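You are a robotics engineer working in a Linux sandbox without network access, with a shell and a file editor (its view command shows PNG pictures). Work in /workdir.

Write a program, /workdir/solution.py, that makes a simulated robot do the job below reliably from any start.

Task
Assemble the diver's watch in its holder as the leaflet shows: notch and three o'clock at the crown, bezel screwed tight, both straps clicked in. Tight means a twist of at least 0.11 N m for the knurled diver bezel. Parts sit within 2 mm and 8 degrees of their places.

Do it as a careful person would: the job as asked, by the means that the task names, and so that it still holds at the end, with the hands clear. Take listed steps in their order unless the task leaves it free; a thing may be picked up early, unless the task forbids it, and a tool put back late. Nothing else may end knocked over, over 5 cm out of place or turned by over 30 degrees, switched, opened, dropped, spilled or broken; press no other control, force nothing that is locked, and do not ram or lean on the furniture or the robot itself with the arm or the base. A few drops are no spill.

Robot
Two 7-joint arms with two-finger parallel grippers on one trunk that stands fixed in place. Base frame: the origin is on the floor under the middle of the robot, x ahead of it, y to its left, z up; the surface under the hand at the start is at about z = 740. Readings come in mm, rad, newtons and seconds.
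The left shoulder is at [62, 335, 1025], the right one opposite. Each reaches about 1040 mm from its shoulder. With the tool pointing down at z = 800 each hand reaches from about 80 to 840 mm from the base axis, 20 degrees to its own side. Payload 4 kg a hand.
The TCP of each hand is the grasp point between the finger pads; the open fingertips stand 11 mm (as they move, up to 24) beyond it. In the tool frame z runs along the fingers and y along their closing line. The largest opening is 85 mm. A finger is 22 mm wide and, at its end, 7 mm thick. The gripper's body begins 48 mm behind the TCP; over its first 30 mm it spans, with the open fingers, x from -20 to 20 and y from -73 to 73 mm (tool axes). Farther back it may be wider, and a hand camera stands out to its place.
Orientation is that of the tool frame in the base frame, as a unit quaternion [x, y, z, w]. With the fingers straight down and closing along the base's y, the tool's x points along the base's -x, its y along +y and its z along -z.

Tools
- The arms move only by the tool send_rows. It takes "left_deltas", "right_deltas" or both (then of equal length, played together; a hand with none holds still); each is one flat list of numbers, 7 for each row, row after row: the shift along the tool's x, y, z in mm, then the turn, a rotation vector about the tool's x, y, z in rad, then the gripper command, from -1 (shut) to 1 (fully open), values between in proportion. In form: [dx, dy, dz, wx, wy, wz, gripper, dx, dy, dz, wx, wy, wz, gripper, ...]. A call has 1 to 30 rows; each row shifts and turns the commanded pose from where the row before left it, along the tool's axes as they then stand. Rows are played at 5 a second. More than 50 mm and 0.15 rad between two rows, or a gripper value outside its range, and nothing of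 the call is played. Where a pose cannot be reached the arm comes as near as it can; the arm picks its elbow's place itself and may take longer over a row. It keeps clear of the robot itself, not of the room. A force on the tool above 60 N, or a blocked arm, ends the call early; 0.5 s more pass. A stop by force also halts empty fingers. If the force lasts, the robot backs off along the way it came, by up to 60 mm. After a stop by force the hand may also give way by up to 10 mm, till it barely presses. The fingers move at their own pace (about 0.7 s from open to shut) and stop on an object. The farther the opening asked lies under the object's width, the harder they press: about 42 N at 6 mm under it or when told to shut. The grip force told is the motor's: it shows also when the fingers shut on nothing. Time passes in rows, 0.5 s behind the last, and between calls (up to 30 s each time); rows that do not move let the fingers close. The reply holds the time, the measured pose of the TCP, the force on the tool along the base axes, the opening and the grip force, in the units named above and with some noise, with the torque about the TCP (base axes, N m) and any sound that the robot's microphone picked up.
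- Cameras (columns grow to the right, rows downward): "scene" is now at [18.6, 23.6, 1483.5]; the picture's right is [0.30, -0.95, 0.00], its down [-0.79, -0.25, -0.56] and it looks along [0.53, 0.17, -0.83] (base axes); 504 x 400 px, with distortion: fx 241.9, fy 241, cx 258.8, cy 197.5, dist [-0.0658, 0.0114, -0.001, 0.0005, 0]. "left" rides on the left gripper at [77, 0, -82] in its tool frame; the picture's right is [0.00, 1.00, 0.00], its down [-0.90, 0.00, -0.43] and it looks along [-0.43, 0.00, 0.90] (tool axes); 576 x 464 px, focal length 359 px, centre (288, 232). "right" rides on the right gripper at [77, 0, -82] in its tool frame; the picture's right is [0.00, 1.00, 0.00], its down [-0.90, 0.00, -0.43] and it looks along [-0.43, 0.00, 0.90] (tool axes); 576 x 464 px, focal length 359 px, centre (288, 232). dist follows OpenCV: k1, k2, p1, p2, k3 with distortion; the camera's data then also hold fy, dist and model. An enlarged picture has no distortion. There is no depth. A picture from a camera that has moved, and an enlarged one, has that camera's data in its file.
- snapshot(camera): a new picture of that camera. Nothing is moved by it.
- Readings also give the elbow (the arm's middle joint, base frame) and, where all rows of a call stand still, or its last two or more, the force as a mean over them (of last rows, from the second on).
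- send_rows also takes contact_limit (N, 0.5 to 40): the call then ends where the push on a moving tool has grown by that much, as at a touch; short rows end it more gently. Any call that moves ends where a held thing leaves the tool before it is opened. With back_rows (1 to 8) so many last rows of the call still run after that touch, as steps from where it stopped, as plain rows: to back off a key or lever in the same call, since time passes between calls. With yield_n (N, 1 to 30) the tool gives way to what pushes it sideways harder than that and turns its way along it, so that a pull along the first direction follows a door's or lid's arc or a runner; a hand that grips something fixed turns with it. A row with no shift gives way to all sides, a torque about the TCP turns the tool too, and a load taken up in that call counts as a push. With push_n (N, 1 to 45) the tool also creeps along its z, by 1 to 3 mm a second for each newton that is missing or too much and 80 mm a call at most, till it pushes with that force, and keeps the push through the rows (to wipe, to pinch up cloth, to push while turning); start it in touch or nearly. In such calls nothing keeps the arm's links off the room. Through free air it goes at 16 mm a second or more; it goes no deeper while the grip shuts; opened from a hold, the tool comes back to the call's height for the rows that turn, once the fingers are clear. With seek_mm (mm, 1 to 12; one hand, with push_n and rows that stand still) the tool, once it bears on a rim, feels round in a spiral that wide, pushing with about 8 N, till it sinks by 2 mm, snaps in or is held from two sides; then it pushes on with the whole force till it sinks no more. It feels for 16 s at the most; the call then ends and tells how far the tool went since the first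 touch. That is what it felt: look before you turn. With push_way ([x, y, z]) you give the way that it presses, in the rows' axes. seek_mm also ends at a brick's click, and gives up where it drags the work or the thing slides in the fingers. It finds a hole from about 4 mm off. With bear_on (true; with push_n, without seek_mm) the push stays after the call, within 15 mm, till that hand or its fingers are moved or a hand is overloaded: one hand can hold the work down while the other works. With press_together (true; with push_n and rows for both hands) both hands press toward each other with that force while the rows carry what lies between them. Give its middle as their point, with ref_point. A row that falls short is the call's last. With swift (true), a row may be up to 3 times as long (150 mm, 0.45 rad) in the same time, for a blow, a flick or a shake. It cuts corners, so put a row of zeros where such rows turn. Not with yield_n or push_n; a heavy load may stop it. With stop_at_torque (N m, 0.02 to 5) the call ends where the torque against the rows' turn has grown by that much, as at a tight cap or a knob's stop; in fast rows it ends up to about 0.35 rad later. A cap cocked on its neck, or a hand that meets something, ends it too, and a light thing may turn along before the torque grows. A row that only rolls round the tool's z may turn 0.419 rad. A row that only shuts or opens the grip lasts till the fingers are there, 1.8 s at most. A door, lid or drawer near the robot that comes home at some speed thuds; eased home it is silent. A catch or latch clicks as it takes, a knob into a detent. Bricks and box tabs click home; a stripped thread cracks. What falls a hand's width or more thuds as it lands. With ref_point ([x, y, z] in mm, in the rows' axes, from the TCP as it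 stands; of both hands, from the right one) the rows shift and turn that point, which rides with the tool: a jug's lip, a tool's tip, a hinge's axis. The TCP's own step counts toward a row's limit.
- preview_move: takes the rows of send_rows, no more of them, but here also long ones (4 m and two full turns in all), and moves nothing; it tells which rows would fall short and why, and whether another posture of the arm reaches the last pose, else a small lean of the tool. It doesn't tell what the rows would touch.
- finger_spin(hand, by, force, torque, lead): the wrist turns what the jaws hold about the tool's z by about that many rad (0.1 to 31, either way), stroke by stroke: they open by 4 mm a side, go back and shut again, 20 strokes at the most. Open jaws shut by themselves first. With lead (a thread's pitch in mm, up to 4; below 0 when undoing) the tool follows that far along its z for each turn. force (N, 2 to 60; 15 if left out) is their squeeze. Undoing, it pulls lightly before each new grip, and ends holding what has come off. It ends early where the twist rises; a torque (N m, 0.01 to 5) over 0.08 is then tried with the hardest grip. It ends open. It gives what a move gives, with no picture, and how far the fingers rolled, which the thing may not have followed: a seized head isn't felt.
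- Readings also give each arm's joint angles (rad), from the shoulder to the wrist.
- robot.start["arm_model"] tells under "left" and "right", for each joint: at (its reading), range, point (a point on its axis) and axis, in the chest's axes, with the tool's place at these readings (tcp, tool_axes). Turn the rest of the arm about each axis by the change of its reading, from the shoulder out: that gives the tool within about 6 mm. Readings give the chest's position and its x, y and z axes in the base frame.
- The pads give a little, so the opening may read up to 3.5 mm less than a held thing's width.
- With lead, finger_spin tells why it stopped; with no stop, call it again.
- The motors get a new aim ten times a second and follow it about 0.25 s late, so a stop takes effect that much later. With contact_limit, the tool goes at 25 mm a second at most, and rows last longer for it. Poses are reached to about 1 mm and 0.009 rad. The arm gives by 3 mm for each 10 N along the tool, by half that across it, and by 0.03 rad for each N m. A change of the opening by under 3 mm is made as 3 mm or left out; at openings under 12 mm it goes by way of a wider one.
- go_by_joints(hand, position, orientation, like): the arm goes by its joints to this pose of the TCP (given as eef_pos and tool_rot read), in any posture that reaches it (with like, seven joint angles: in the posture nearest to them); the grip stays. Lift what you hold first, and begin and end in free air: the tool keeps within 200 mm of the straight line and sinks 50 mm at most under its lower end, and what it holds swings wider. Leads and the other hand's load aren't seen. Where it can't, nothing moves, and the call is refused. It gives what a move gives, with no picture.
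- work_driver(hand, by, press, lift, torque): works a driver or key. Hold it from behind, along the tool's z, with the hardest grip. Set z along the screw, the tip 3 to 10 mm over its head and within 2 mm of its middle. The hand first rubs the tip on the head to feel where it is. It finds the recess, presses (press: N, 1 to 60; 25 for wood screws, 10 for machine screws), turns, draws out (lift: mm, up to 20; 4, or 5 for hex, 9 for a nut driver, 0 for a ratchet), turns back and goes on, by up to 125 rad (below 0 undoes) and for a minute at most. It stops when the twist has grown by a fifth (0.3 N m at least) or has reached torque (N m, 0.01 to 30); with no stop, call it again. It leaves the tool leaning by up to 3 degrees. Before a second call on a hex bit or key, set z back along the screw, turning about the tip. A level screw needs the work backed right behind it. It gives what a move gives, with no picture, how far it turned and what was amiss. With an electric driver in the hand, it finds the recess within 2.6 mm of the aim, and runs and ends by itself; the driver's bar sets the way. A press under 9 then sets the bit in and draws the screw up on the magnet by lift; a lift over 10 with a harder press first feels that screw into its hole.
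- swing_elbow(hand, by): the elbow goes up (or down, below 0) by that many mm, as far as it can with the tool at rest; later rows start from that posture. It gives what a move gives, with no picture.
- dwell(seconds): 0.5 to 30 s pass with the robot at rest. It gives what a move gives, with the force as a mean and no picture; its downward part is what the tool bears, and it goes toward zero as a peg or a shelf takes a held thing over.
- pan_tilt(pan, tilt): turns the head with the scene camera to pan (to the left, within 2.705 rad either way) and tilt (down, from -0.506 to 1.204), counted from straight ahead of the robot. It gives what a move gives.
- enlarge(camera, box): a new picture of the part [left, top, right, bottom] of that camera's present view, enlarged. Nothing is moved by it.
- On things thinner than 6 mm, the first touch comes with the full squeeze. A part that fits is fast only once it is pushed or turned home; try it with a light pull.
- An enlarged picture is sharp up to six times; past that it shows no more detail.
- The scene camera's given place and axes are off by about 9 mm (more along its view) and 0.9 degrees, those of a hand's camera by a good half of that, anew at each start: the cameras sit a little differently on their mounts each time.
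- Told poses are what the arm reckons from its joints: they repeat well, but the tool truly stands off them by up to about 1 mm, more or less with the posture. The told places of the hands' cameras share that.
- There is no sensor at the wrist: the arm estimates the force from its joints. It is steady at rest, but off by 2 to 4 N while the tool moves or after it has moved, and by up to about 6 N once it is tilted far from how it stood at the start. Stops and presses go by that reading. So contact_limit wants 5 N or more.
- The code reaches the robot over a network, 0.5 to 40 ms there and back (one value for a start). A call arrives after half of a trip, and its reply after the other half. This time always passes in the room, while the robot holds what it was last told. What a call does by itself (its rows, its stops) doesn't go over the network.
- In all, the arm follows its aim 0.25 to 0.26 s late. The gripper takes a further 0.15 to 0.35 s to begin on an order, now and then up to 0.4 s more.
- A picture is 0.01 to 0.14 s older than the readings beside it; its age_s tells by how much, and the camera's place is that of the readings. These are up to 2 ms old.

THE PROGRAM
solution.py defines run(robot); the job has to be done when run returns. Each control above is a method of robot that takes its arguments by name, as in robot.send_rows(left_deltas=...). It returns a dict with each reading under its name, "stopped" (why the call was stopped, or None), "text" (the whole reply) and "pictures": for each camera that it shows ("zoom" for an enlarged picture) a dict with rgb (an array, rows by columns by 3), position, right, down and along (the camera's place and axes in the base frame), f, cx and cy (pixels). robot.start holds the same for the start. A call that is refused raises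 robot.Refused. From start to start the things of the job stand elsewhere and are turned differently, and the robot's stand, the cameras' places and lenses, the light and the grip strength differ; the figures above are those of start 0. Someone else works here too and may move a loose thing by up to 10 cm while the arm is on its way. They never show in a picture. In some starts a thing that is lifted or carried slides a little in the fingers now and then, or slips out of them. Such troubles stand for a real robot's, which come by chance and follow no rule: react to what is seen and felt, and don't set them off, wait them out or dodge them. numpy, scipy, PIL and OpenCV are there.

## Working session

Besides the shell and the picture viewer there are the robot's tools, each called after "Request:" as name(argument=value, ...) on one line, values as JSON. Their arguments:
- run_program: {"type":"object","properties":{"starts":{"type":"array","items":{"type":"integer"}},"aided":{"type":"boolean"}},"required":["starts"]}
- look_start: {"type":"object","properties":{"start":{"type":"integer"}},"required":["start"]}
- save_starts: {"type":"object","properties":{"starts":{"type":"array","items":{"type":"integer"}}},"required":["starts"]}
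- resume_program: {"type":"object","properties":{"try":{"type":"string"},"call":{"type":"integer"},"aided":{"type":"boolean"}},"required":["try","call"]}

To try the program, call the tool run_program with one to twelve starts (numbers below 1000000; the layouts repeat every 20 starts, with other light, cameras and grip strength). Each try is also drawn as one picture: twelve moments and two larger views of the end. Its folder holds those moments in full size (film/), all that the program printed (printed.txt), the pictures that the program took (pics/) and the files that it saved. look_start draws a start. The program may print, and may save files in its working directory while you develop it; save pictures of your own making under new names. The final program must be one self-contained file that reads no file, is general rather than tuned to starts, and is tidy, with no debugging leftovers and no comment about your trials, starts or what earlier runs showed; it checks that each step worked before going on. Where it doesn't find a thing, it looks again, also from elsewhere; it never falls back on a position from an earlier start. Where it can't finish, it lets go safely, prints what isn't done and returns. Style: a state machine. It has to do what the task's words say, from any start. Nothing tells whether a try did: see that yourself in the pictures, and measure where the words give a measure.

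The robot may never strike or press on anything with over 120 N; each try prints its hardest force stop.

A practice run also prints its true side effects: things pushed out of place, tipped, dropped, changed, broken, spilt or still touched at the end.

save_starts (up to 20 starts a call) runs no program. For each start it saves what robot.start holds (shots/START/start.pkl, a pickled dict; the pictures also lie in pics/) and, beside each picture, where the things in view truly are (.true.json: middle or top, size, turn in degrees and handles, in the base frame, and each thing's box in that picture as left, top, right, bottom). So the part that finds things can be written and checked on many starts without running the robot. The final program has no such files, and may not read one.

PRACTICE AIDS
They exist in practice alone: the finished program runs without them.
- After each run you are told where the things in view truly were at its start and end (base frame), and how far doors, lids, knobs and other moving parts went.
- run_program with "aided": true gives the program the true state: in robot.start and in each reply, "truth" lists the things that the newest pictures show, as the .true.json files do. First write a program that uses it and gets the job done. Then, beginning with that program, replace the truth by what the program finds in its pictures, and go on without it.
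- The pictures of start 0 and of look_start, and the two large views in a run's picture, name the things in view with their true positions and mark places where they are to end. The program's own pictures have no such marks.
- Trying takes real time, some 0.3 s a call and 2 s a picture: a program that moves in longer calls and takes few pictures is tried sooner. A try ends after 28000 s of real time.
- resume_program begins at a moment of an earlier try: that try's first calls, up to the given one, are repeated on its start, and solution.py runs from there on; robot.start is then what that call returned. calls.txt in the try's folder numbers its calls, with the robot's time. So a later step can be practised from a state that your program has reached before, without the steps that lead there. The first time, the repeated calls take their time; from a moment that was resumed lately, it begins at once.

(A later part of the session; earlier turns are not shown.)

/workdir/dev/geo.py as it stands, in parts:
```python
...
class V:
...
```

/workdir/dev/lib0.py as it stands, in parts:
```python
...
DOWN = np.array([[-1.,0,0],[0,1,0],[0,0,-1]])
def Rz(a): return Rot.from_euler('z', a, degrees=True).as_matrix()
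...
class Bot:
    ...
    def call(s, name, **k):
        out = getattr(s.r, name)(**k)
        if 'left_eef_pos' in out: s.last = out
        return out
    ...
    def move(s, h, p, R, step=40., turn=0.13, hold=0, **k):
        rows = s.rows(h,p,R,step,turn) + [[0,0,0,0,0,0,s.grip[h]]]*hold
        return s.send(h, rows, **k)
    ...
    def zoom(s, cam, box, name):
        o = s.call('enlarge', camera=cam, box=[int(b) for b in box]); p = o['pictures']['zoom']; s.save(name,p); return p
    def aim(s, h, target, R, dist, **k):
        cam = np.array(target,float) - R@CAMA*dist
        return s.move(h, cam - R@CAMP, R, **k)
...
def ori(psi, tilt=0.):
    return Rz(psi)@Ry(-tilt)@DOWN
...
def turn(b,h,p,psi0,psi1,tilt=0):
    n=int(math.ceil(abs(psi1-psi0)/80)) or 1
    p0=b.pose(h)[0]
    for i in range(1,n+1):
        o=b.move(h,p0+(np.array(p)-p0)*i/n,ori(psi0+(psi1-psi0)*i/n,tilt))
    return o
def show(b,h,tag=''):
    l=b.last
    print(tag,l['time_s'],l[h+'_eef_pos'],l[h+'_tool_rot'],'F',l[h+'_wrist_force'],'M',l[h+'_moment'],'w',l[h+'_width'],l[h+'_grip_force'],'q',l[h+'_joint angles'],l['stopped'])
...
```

View /workdir/pics/v.png

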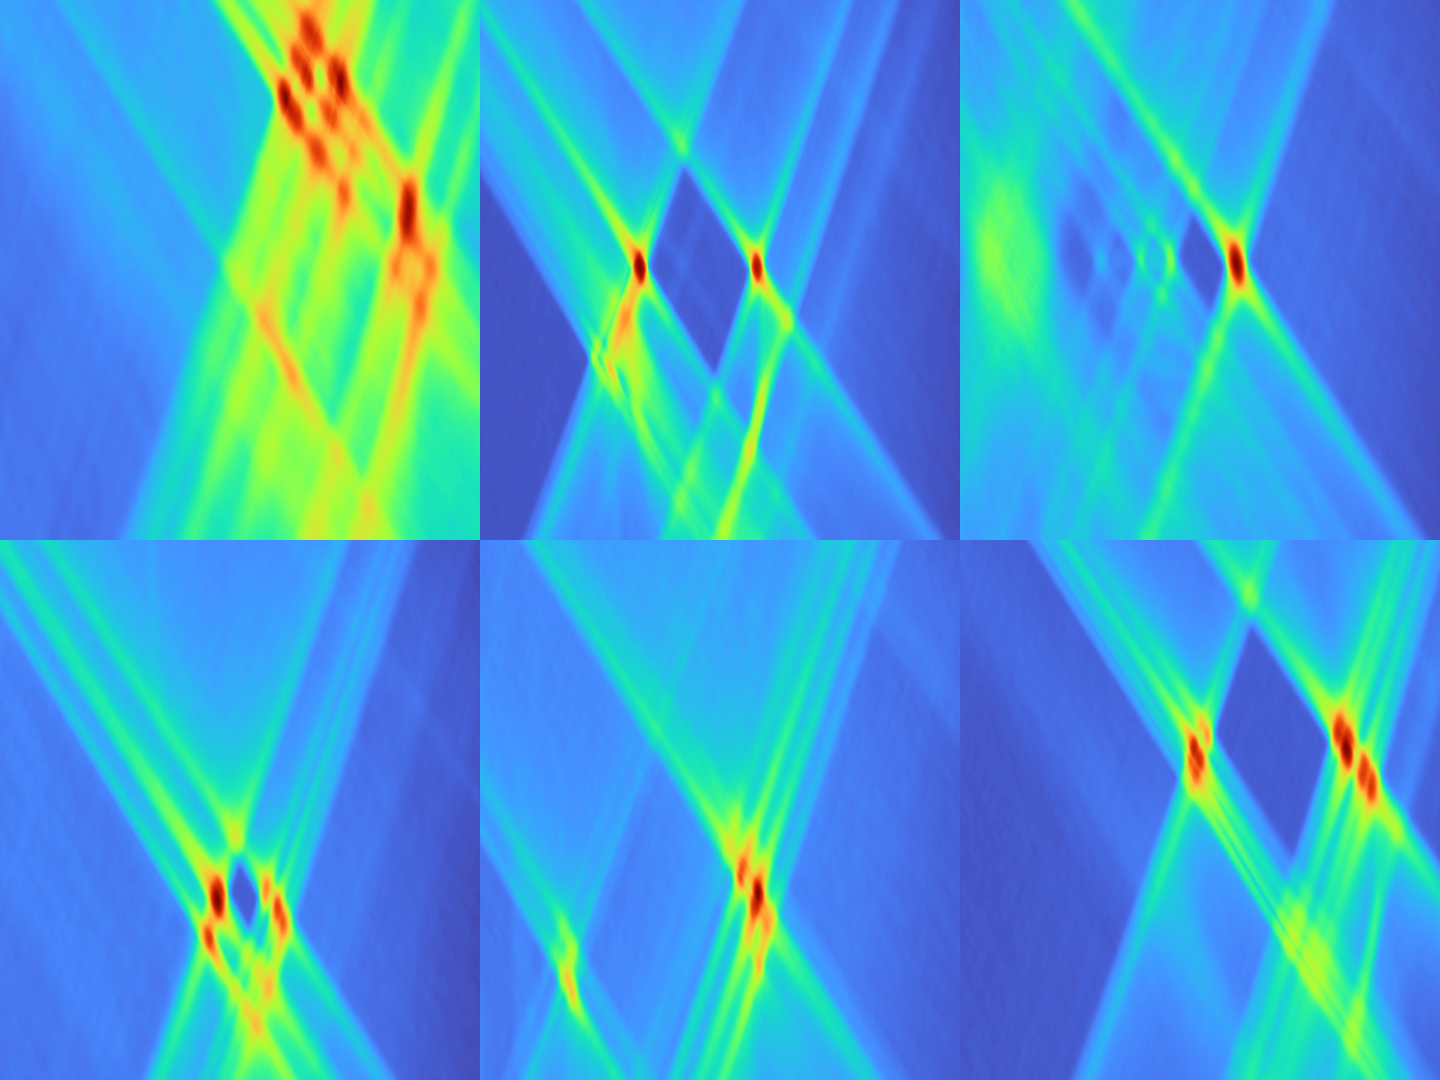

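```bash
cd /workdir; python3 - <<'EOF'
import sys; sys.path.insert(0,'dev')
from geo import *
A=[];B=[]
for f in glob.glob('runs/007_start0/*.pkl')+glob.glob('runs/004_start0/*.pkl'):
    v=V(f); R=Rot.from_quat(v.l['left_tool_rot']).as_matrix()
    A.append(np.hstack([v.C0,np.eye(3)])); B.append(v.p0-v.l['left_eef_pos'])
    M=R.T@v.C0
    A[-1]=(A[-1],M)
Ms=Rot.from_matrix([a[1] for a in A]); print(Ms.mean().as_matrix(), (Ms.mean().inv()*Ms).as_rotvec().std(0))
M=Ms.mean().as_matrix(); print(np.degrees(np.arctan2(-M[0,2],M[2,2])))
A=np.vstack([a[0] for a in A]);B=np.hstack(B)
x=np.linalg.lstsq(A,B,rcond=None)[0]; print(x,M@x[:3],(A@x-B).reshape(-1,3).std(0))
EOF
cat dev/lib0.py > solution.py; cat >> solution.py <<'EOF'
X=np.array([-6.552,2.876,6.963,*np.radians([0.017,-0.433,-0.203])])
def zz(b,h,P,size,name,p=None):
    p=p or b.call('snapshot',camera=h)['pictures'][h]
    C=np.stack([p['right'],p['down'],p['along']],1); pos=p['position']+C@X[:3]; C=C@Rot.from_rotvec(X[3:]).as_matrix()
    d=C.T@(np.array(P)-pos); u=np.array([p['cx'],p['cy']])+p['f']*d[:2]/d[2]
    r=max(size/2*p['f']/d[2],39); rx=r*576/464
    u=np.clip(u,[rx,r],[576-rx,464-r])
    return b.zoom(h,[u[0]-rx,u[1]-r,u[0]+rx,u[1]+r],name)
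def run(robot):
    b = Bot(robot); h='left'
    b.move('right',[400,-350,1050],DOWN)
    H=np.array([522,154,765.])
    T={'case':[611,238,765],'ring':[587.4,317.7,761],'mov':[519.4,255.4,763],'oring':[479.2,338.3,760],'crys':[430.8,272.1,761],'crown':[608,64,763],'bezel':[596,-12,763],'short':[471,81,762],'long':[457,10,761],'hol':H}
    def top(n,psi,size,dist=160,P=None):
        P=T[n] if P is None else P
        R=ori(psi,-25.5); b.aim(h,P,R,dist,hold=2); show(b,h,n); zz(b,h,P,size,f'top_{n}')
    def side(n,psi,size,back=110,z=42,tilt=40,P=None,tag=''):
        P=np.array(T[n] if P is None else P)
        R=ori(psi,tilt); fw=-Rz(psi)@DOWN[:,0]
        b.move(h,P-fw*back+[0,0,z],R,hold=2); show(b,h,n); zz(b,h,P,size,f'side_{n}{tag}')
    turn(b,h,H+[0,0,130],0,-281)
    for n,s in [('case',66),('ring',44),('mov',44),('crown',30),('hol',80)]: top(n,-281,s)
    top('short',-281,85,200);top('long',-281,105,220)
    b.move(h,H+[0,0,100],ori(-281))
    side('case',-281,50,back=60); side('mov',-281,40,back=40); side('ring',-281,40,back=40); side('oring',-281,36,back=40); side('crys',-281,36,back=40)
    side('hol',-270,60,back=40)
    b.move(h,H+[0,0,100],ori(-281))
    turn(b,h,H+[0,0,130],-281,-99)
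    side('short',-99,80,back=40); side('long',-99,100,back=60); side('bezel',-99,45,back=40); side('hol',-90,180,back=90,tag='far')
    b.move(h,H+[0,0,100],ori(-99))
    turn(b,h,H+[0,0,130],-99,-11)
    side('crown',-11,24,back=30); side('case',-11,45,back=40,tag='12'); side('hol',-5,55,back=50,tag='6',z=50)
    b.move(h,H+[0,0,130],ori(-11))
EOF
```

```text
[[-0.    -0.903 -0.431]
 [ 1.     0.    -0.   ]
 [ 0.    -0.431  0.903]] [0.001 0.001 0.001]
25.499571626950583
[   0.005  -34.321 -106.667    1.283    0.185    0.067] [ 76.898   0.019 -81.501] [0.176 0.154 0.15 ]
```

Request:
run_program(starts=[0])

```text
start 0: the program ran to its end; ended at 67 s after 74 calls; force stops 0; side effects: none; picture: runs/009_start0/film.png
truly, at the start (base frame, mm): steel diver case middle [610.0, 238.0, 765.0], turned -101.0 degrees; notched casing ring middle [586.0, 318.0, 761.0], turned -101.0 degrees; blue dial movement middle [518.0, 255.0, 763.0], turned -101.0 degrees; stemmed diver crown middle [607.0, 64.0, 763.0], turned -99.0 degrees; orange dial ring middle [478.0, 338.0, 760.0], turned -101.0 degrees; knurled diver bezel middle [595.0, -12.0, 763.0], turned -99.0 degrees; short diver strap middle [470.0, 81.0, 762.0], turned -99.0 degrees; long diver strap middle [456.0, 10.0, 761.0], turned -99.0 degrees; case parts board middle [530.0, 290.0, 750.0], turned -101.0 degrees; strap parts board middle [507.0, 38.0, 752.0], turned -99.0 degrees; clock battery middle [407.0, -227.0, 761.0], turned -90.0 degrees; blue dial pan middle [570.0, -330.0, 760.0], turned -90.0 degrees; rubber shaft washer middle [407.0, -305.0, 760.0], turned -90.0 degrees; dial rest middle [570.0, -330.0, 746.0], turned -90.0 degrees; leaflet middle [833.0, 199.0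, 873.0], turned -95.0 degrees; washer board middle [407.0, -315.0, 750.0], turned -90.0 degrees
truly, at the end (base frame, mm): steel diver case middle [610.0, 238.0, 765.0], turned -101.0 degrees; notched casing ring middle [586.0, 318.0, 761.0], turned -101.0 degrees; blue dial movement middle [518.0, 255.0, 763.0], turned -101.0 degrees; stemmed diver crown middle [607.0, 64.0, 763.0], turned -99.0 degrees; knurled diver bezel middle [595.0, -12.0, 763.0], turned -99.0 degrees; short diver strap middle [470.0, 81.0, 762.0], turned -99.0 degrees; long diver strap middle [456.0, 10.0, 761.0], turned -99.0 degrees; strap parts board middle [507.0, 38.0, 752.0], turned -99.0 degrees; case parts board middle [530.0, 290.0, 750.0], turned -101.0 degrees; brass shaft washer middle [407.0, -360.0, 760.0], turned -90.0 degrees; rubber shaft washer middle [407.0, -305.0, 760.0], turned -90.0 degrees; knurled shaft nut middle [407.0, -415.0, 762.0], turned -90.0 degrees; washer board middle [407.0, -315.0, 750.0], turned -90.0 degrees; clock battery middle [407.0, -227.0, 761.0], turned -90.0 degrees; leaflet middle [833.0, 199.0, 873.0], turned -95.0 degrees; blue dial pan middle [570.0, -330.0, 760.0], turned -90.0 degrees
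] M [-0.08, 0.36, -0.03] w 85.3 0.2 q [-0.173, 0.689, -0.546, 1.787, -0.166, 0.712, 1.625] None
long 23.6 [463.4, 43.9, 873.5] [-0.621, 0.752, -0.14, -0.171] F [2.1, 0.9, -0.8] M [-0.03, 0.43, -0.15] w 85.3 0.0 q [-0.007, 0.663, -0.539, 1.751, -0.173, 0.705, 1.471] None
case 27.1 [598.8, 177.9, 806.2] [-0.597, 0.726, 0.217, 0.265] F [-1.2, -2.1, 1.6] M [-0.22, -0.31, -0.12] w 85.3 0.2 q [0.672, 1.038, 0.136, 1.206, 0.553, 1.25, 0.908] None
mov 28.6 [511.8, 216.4, 805.5] [-0.597, 0.725, 0.216, 0.265] F [-0.7, -2.6, 0.8] M [-0.07, -0.24, -0.11] w 85.3 0.1 q [0.731, 0.883, 0.15, 1.611, 0.599, 1.058, 0.74] None
ring 30.2 [580.1, 278.8, 803.2] [-0.597, 0.725, 0.218, 0.264] F [-1.3, -1.6, 0.8] M [-0.2, -0.23, -0.25] w 85.3 0.1 q [0.569, 0.929, 0.169, 1.506, 0.641, 1.023, 0.883] None
oring 31.7 [471.2, 299.1, 802.1] [-0.597, 0.725, 0.218, 0.264] F [0.4, -1.2, 1.0] M [-0.28, 0.05, 0.04] w 85.3 0.0 q [0.681, 0.792, 0.202, 1.902, 0.712, 0.848, 0.66] None
crys 33.3 [422.9, 232.1, 802.9] [-0.598, 0.725, 0.219, 0.263] F [-0.4, -1.2, -0.6] M [0.02, -0.06, -0.09] w 85.3 0.1 q [0.838, 0.789, 0.159, 1.895, 0.609, 0.941, 0.572] None
hol 35.0 [522.4, 114.6, 807.1] [0.666, -0.664, -0.241, -0.24] F [-2.0, -2.3, 1.2] M [-0.2, -0.36, -0.3] w 85.3 0.0 q [0.78, 1.058, 0.115, 1.147, 0.415, 1.435, 0.705] None
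short 45.9 [477.4, 120.3, 803.8] [0.714, 0.61, -0.261, 0.222] F [2.0, 1.3, 1.0] M [0.13, 0.31, -0.2] w 85.3 0.0 q [0.154, 0.803, 0.188, 1.861, -1.082, 0.986, -0.569] None
long 47.3 [466.6, 69.0, 802.8] [0.716, 0.609, -0.259, 0.224] F [2.3, 2.0, -0.1] M [-0.12, 0.5, -0.03] w 85.3 0.1 q [0.257, 0.794, 0.166, 1.887, -1.162, 0.92, -0.592] None
bezel 49.0 [601.4, 27.9, 804.6] [0.716, 0.609, -0.261, 0.22] F [2.3, 1.4, 0.2] M [0.0, 0.38, -0.06] w 85.3 0.1 q [0.293, 0.997, 0.215, 1.33, -1.025, 1.117, -0.967] None
hol 51.1 [521.0, 243.7, 807.2] [0.663, 0.666, -0.241, 0.242] F [3.0, 1.2, 0.7] M [0.12, 0.47, -0.2] w 85.3 0.1 q [-0.061, 0.831, 0.279, 1.775, -1.026, 1.105, -0.553] None
crown 59.6 [578.5, 69.3, 805.8] [0.09, 0.936, -0.037, 0.338] F [1.0, 0.5, -0.4] M [-0.18, 0.27, -0.12] w 85.3 0.1 q [1.227, 0.956, 0.967, 2.073, -2.246, 0.487, -1.566] None
case 61.6 [571.7, 245.4, 807.5] [0.094, 0.935, -0.033, 0.34] F [1.3, -1.1, 0.3] M [0.13, 0.3, 0.05] w 85.3 0.1 q [0.894, 1.009, 1.14, 2.311, -2.238, 0.986, -1.19] None
hol 63.3 [472.8, 158.1, 813.6] [0.038, 0.938, -0.014, 0.344] F [2.1, 0.1, -0.1] M [-0.08, 0.55, -0.05] w 85.3 0.0 q [1.377, 0.944, 1.127, 2.487, -2.491, 0.688, -1.356] None
```

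```bash
cd /workdir; ls; ls dev runs; ls runs/009_start0 | head -80; cat dev/lib0.py; cat dev/geo.py; cat dev/mont.py
```

```text
dev
pics
runs
shots
solution.py
start0
dev:
cal0.py
cal_start0_left.npy
geo.py
lib0.py
meas0.py
mont.py

runs:
002_start1
003_start0
004_start0
005_start0
006_start0
007_start0
008_start0
009_start0
calls.txt
film
film.png
pics
printed.txt
side_bezel.pkl
side_bezel.png
side_case.pkl
side_case.png
side_case12.pkl
side_case12.png
side_crown.pkl
side_crown.png
side_crys.pkl
side_crys.png
side_hol.pkl
side_hol.png
side_hol6.pkl
side_hol6.png
side_holfar.pkl
side_holfar.png
side_long.pkl
side_long.png
side_mov.pkl
side_mov.png
side_oring.pkl
side_oring.png
side_ring.pkl
side_ring.png
side_short.pkl
side_short.png
solution.py
top_case.pkl
top_case.png
top_crown.pkl
top_crown.png
top_hol.pkl
top_hol.png
top_long.pkl
top_long.png
top_mov.pkl
top_mov.png
top_ring.pkl
top_ring.png
top_short.pkl
top_short.png
import numpy as np, cv2, pickle, math
from scipy.spatial.transform import Rotation as Rot

DOWN = np.array([[-1.,0,0],[0,1,0],[0,0,-1]])
def Rz(a): return Rot.from_euler('z', a, degrees=True).as_matrix()
def Ry(a): return Rot.from_euler('y', a, degrees=True).as_matrix()
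def Rx(a): return Rot.from_euler('x', a, degrees=True).as_matrix()
CAMP = np.array([77.,0,-82])
CAMA = np.array([-0.431,0,0.902])

class Bot:
    def __init__(s, robot):
        s.r = robot; s.last = robot.start; s.n = 0
        s.grip = {h: s.last[h+'_width']/85*2-1 for h in ('left','right')}
        for h in s.grip: s.grip[h] = float(np.clip(s.grip[h],-1,1))
    def pose(s, h):
        return np.array(s.last[h+'_eef_pos'],float), Rot.from_quat(s.last[h+'_tool_rot']).as_matrix()
    def call(s, name, **k):
        out = getattr(s.r, name)(**k)
        if 'left_eef_pos' in out: s.last = out
        return out
    def rows(s, h, p, R, step=40., turn=0.13, n=None, frm=None):
        p0, R0 = frm or s.pose(h)
        p = np.array(p,float)
        rv = Rot.from_matrix(R0.T@R).as_rotvec()
        n = n or max(1, int(math.ceil(max(np.linalg.norm(p-p0)/step, np.linalg.norm(rv)/turn))))
        out=[]; Rc=R0
        for i in range(n):
            out.append([*(Rc.T@((p-p0)/n)), *(rv/n), s.grip[h]])
            Rc = Rc@Rot.from_rotvec(rv/n).as_matrix()
        return out
    def send(s, h, rows, **k):
        for i in range(0,len(rows),30):
            out = s.call('send_rows', **{h+'_deltas':[float(v) for r in rows[i:i+30] for v in r]}, **k)
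            if out['stopped']: break
        return out
    def move(s, h, p, R, step=40., turn=0.13, hold=0, **k):
        rows = s.rows(h,p,R,step,turn) + [[0,0,0,0,0,0,s.grip[h]]]*hold
        return s.send(h, rows, **k)
    def width(s, h, w, n=4):
        s.grip[h] = float(np.clip(w/85*2-1,-1,1))
        return s.send(h, [[0,0,0,0,0,0,s.grip[h]]]*n)
    def save(s, name, pic):
        cv2.imwrite(name+'.png', pic['rgb'][...,::-1])
        pickle.dump((pic, {k:v for k,v in s.last.items() if k!='pictures'}), open(name+'.pkl','wb'))
    def snap(s, cam, name):
        o = s.call('snapshot', camera=cam); p = o['pictures'][cam]; s.save(name,p); return p
    def zoom(s, cam, box, name):
        o = s.call('enlarge', camera=cam, box=[int(b) for b in box]); p = o['pictures']['zoom']; s.save(name,p); return p
    def aim(s, h, target, R, dist, **k):
        cam = np.array(target,float) - R@CAMA*dist
        return s.move(h, cam - R@CAMP, R, **k)
def proj(pic, P):
    d = np.asarray(P,float)-pic['position']
    z = d@pic['along']
    return np.stack([pic['cx']+pic['f']*(d@pic['right'])/z, pic['cy']+pic['f']*(d@pic['down'])/z],-1)
def ori(psi, tilt=0.):
    return Rz(psi)@Ry(-tilt)@DOWN
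def zz(b,h,P,size,name,p=None):
    p=p or b.call('snapshot',camera=h)['pictures'][h]
    u=proj(p,P); d=(np.array(P)-p['position'])@p['along']; r=max(size/2*p['f']/d,39)
    rx=r*576/464
    u=np.clip(u,[rx,r],[576-rx,464-r])
    return b.zoom(h,[u[0]-rx,u[1]-r,u[0]+rx,u[1]+r],name)
def turn(b,h,p,psi0,psi1,tilt=0):
    n=int(math.ceil(abs(psi1-psi0)/80)) or 1
    p0=b.pose(h)[0]
    for i in range(1,n+1):
        o=b.move(h,p0+(np.array(p)-p0)*i/n,ori(psi0+(psi1-psi0)*i/n,tilt))
    return o
def show(b,h,tag=''):
    l=b.last
    print(tag,l['time_s'],l[h+'_eef_pos'],l[h+'_tool_rot'],'F',l[h+'_wrist_force'],'M',l[h+'_moment'],'w',l[h+'_width'],l[h+'_grip_force'],'q',l[h+'_joint angles'],l['stopped'])
def settle(b,h,p,R,tol=0.15,n=4,lift=3.,verbose=False):
    p=np.array(p,float)
    for i in range(n):
        q,Q=b.pose(h); e=p-q; w=Rot.from_matrix(Q.T@R).as_rotvec()
        if verbose: print('   err',np.round(e,2),np.round(w*1000,1))
        if np.abs(e).max()<tol and np.abs(w).max()<0.003: break
        up=np.array([0,0,lift]); g=b.grip[h]
        b.send(h,[[*(Q.T@(e+up)),*w,g],[*(R.T@-up),0,0,0,g],[0,0,0,0,0,0,g]])
import numpy as np, cv2, pickle, glob
from scipy.spatial.transform import Rotation as Rot
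from scipy.optimize import least_squares
np.set_printoptions(suppress=True,precision=3,linewidth=200)
class V:
    def __init__(s,f):
        s.name=f.split('/')[-1][:-4]
        s.pic,s.l=pickle.load(open(f,'rb')); p=s.pic
        s.rgb=p['rgb']; s.f=p['f']; s.c=np.array([p['cx'],p['cy']])
        C=np.stack([p['right'],p['down'],p['along']],1); u,_,vt=np.linalg.svd(C); s.C0=u@vt; s.p0=np.array(p['position'])
        s.set(np.zeros(6))
    def set(s,x):
        s.p=s.p0+s.C0@x[:3]; s.C=s.C0@Rot.from_rotvec(x[3:6]).as_matrix(); return s
    def proj(s,P):
        d=(np.asarray(P)-s.p)@s.C
        return s.c-0.5+s.f*d[...,:2]/d[...,2:]
    def ray(s,u):
        u=np.asarray(u,float); d=np.concatenate([(u-s.c+0.5)/s.f,np.ones(u.shape[:-1]+(1,))],-1)
        return d@s.C.T
    def onz(s,u,z):
        d=s.ray(u); return s.p+d*((z-s.p[2])/d[...,2:])
    def ortho(s,c,yaw,half,res,img=None):
        # picture up = local +x(12 o'clock is local u), right = local -y
        hx,hy=(half,half) if np.isscalar(half) else half
        a=np.arange(-hx,hx+1e-6,res); b=np.arange(-hy,hy+1e-6,res)
        X,Y=np.meshgrid(a,-b)
        cs,sn=np.cos(np.radians(yaw)),np.sin(np.radians(yaw))
        P=np.stack([c[0]+cs*X-sn*Y,c[1]+sn*X+cs*Y,np.full_like(X,c[2])],-1)
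        u=s.proj(P).astype(np.float32)
        return cv2.remap(s.rgb if img is None else img,u[...,0],u[...,1],cv2.INTER_LINEAR),P
import cv2,numpy as np,sys
def mont(files,cols,out,scale=1.0,flip=False,label=True):
    ims=[]
    for f in files:
        a=cv2.imread(f) if isinstance(f,str) else f
        if a is None: a=np.zeros((464,576,3),np.uint8)
        if flip: a=a[::-1,::-1].copy()
        if scale!=1: a=cv2.resize(a,None,fx=scale,fy=scale,interpolation=cv2.INTER_AREA if scale<1 else cv2.INTER_CUBIC)
        if label and isinstance(f,str): cv2.putText(a,f.split('/')[-1][:-4],(4,14),0,0.5,(0,255,255),1,cv2.LINE_AA)
        ims.append(a)
    H=max(a.shape[0] for a in ims);W=max(a.shape[1] for a in ims)
    rows=(len(ims)+cols-1)//cols
    g=np.zeros((rows*H,cols*W,3),np.uint8)
    for i,a in enumerate(ims): g[i//cols*H:i//cols*H+a.shape[0],i%cols*W:i%cols*W+a.shape[1]]=a
    cv2.imwrite(out,g)
if __name__=='__main__':
    mont(sys.argv[5:],int(sys.argv[2]),sys.argv[1],float(sys.argv[3]),sys.argv[4]=='f')
```

```bash
cd /workdir; cat solution.py | sed -n '/^def run/,$p'; cat dev/cal0.py; cat dev/meas0.py
```

```text
def run(robot):
    b = Bot(robot); h='left'
    b.move('right',[400,-350,1050],DOWN)
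    H=np.array([522,154,765.])
    T={'case':[611,238,765],'ring':[587.4,317.7,761],'mov':[519.4,255.4,763],'oring':[479.2,338.3,760],'crys':[430.8,272.1,761],'crown':[608,64,763],'bezel':[596,-12,763],'short':[471,81,762],'long':[457,10,761],'hol':H}
    def top(n,psi,size,dist=160,P=None):
        P=T[n] if P is None else P
        R=ori(psi,-25.5); b.aim(h,P,R,dist,hold=2); show(b,h,n); zz(b,h,P,size,f'top_{n}')
    def side(n,psi,size,back=110,z=42,tilt=40,P=None,tag=''):
        P=np.array(T[n] if P is None else P)
        R=ori(psi,tilt); fw=-Rz(psi)@DOWN[:,0]
        b.move(h,P-fw*back+[0,0,z],R,hold=2); show(b,h,n); zz(b,h,P,size,f'side_{n}{tag}')
    turn(b,h,H+[0,0,130],0,-281)
    for n,s in [('case',66),('ring',44),('mov',44),('crown',30),('hol',80)]: top(n,-281,s)
    top('short',-281,85,200);top('long',-281,105,220)
    b.move(h,H+[0,0,100],ori(-281))
    side('case',-281,50,back=60); side('mov',-281,40,back=40); side('ring',-281,40,back=40); side('oring',-281,36,back=40); side('crys',-281,36,back=40)
    side('hol',-270,60,back=40)
    b.move(h,H+[0,0,100],ori(-281))
    turn(b,h,H+[0,0,130],-281,-99)
    side('short',-99,80,back=40); side('long',-99,100,back=60); side('bezel',-99,45,back=40); side('hol',-90,180,back=90,tag='far')
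    b.move(h,H+[0,0,100],ori(-99))
    turn(b,h,H+[0,0,130],-99,-11)
    side('crown',-11,24,back=30); side('case',-11,45,back=40,tag='12'); side('hol',-5,55,back=50,tag='6',z=50)
    b.move(h,H+[0,0,130],ori(-11))
from geo import *
vs=[V(f) for f in sorted(glob.glob('../runs/007_start0/holz_*.pkl'))]
x=np.zeros(6); c=np.array([521,160.5,763.])
def white(v,c,half):
    o,P=v.ortho(c,-90,half,0.1); g=o[...,0].astype(np.float32)
    return g,P
ref=[v for v in vs if v.name=='holz_20_1'][0]
for it in range(6):
    for v in vs: v.set(x)
    g,P=white(ref,c,(30,30))
    T,PT=white(ref,c,(16.5,4.5))
    obs=[]
    pts=np.array([[25,45],[305,45],[165,45]],float)
    for v in vs:
        g,P=white(v,c,(16.5+20,4.5+20))
        r=cv2.matchTemplate(g,T,cv2.TM_CCOEFF_NORMED); _,mx,_,loc=cv2.minMaxLoc(r)
        W=np.array([[1,0,loc[0]],[0,1,loc[1]]],np.float32)
        try: cc,W=cv2.findTransformECC(T,g,W,cv2.MOTION_AFFINE,(3,100,1e-6),None,5)
        except cv2.error: print('fail',v.name); continue
        q=pts@W[:,:2].T+W[:,2]
        Q=P[0,0]+q[:,:1]*(P[0,1]-P[0,0])+q[:,1:]*(P[1,0]-P[0,0])
        if cc>0.9: obs.append((v,v.proj(Q),cc))
    def res(y):
        out=[]
        for v,u,cc in obs:
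            v.set(y[:6]); Q=y[6:].reshape(3,3)
            out.append((v.proj(Q)-u)/v.f*np.linalg.norm(Q[2]-v.p))
        return np.array(out).ravel()
    Q0=PT[45,[25,305,165]]
    s=least_squares(res,np.r_[x,Q0.ravel()],loss='soft_l1',f_scale=0.3,x_scale=[1,1,1,.01,.01,.01]+[1]*9)
    x=s.x[:6]; c=s.x[6:].reshape(3,3)[2]
    print(it,len(obs),x[:3],np.degrees(x[3:]),s.x[6:].reshape(3,3).ravel(),np.sqrt(np.mean(s.fun**2)))
for (v,u,cc),r in zip(obs,s.fun.reshape(len(obs),-1)): print(v.name,round(cc,3),r,v.l['left_joint angles'])
np.save('cal_start0_left.npy',x)
from geo import *
from mont import mont
x=np.load('cal_start0_left.npy')
def views(n): return [V(f).set(x) for f in sorted(glob.glob(f'../runs/007_start0/{n}_*.pkl'))]
def grads(v):
    if not hasattr(v,'gx'):
        g=cv2.GaussianBlur(v.rgb.astype(np.float32),(0,0),0.8)
        v.gx=cv2.Sobel(g,-1,1,0)/8; v.gy=cv2.Sobel(g,-1,0,1)/8
    return v.gx,v.gy
th=np.linspace(0,2*np.pi,180,endpoint=False); E=np.stack([np.cos(th),np.sin(th),0*th],-1); Tn=np.stack([-np.sin(th),np.cos(th),0*th],-1)
def energy(v,C,r):
    P=np.asarray(C)[...,None,:]+np.asarray(r)[...,None,None]*E
    u=v.proj(P); t=v.proj(P+0.01*Tn)-u; t/=np.linalg.norm(t,axis=-1,keepdims=True)
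    gx,gy=grads(v); uf=u.reshape(-1,len(th),2).astype(np.float32)
    a=cv2.remap(gx,uf[...,0],uf[...,1],cv2.INTER_LINEAR); b=cv2.remap(gy,uf[...,0],uf[...,1],cv2.INTER_LINEAR)
    t=t.reshape(-1,len(th),2)
    g=np.linalg.norm(a*t[...,1:]-b*t[...,:1],axis=-1)
    return (g/(g+8)).mean(-1).reshape(u.shape[:-2])
if __name__=='__main__':
  from scipy.optimize import minimize
  ims=[]
  for n,c,r in [('case',[610,238,770],21),('ring',[586,318,764],19),('mov',[518,255,764],19),('oring',[478,338,761],19),('crys',[430,272,762],19),('bezel',[595,-12,766],21.5)]:
    vs=views(n)
    g=np.array(np.meshgrid(np.arange(-3,3.1,.3),np.arange(-3,3.1,.3),np.arange(-3,3.1,.5))).reshape(3,-1).T+c
    best=max(((sum(energy(v,g,np.full(len(g),rr)) for v in vs),rr) for rr in (r-.3,r,r+.3)),key=lambda t:t[0].max())
    y=np.r_[g[best[0].argmax()],best[1]]
    y=minimize(lambda y:-sum(energy(v,y[:3],y[3]) for v in vs),y,method='Nelder-Mead',options={'initial_simplex':y+np.vstack([np.zeros(4),np.eye(4)*.2])}).x
    per=[]
    for v in vs:
        w=minimize(lambda w:-energy(v,np.r_[w,y[2]],y[3]),y[:2],method='Nelder-Mead',options={'initial_simplex':y[:2]+np.vstack([np.zeros(2),np.eye(2)*.2])}).x
        per.append(w)
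    print(n,y,np.round(np.array(per)-y[:2],2).tolist())
    rs=np.arange(10,26,0.05); zs=np.arange(773,755,-0.05)
    M=np.zeros((len(zs),len(rs)))
    for v,w in zip(vs,per):
        for i,z in enumerate(zs): M[i]+=energy(v,np.tile(np.r_[w,z],(len(rs),1)),rs)
    from scipy.ndimage import maximum_filter
    pk=np.argwhere((M==maximum_filter(M,9))&(M>0.55*M.max()))
    print('   ',' '.join('(%.2f %.2f %.2f)'%(rs[j],zs[i],M[i,j]/4) for i,j in pk.tolist()))
    ims.append(cv2.applyColorMap((M/M.max()*255).astype(np.uint8),cv2.COLORMAP_TURBO))
  mont(ims,3,'../pics/v.png',1.5)
```

```bash
cd /workdir; R=runs/009_start0; python3 dev/mont.py pics/a.png 3 1 n $R/top_{case,ring,mov,crown,hol,short}.png; python3 dev/mont.py pics/b.png 3 1 n $R/side_{case,case12,hol,hol6,holfar,crown}.png;  python3 dev/mont.py pics/c.png 3 1 n $R/side_{mov,ring,oring,crys,bezel,short,long}.png $R/top_long.png
```

```text
(no output)
```

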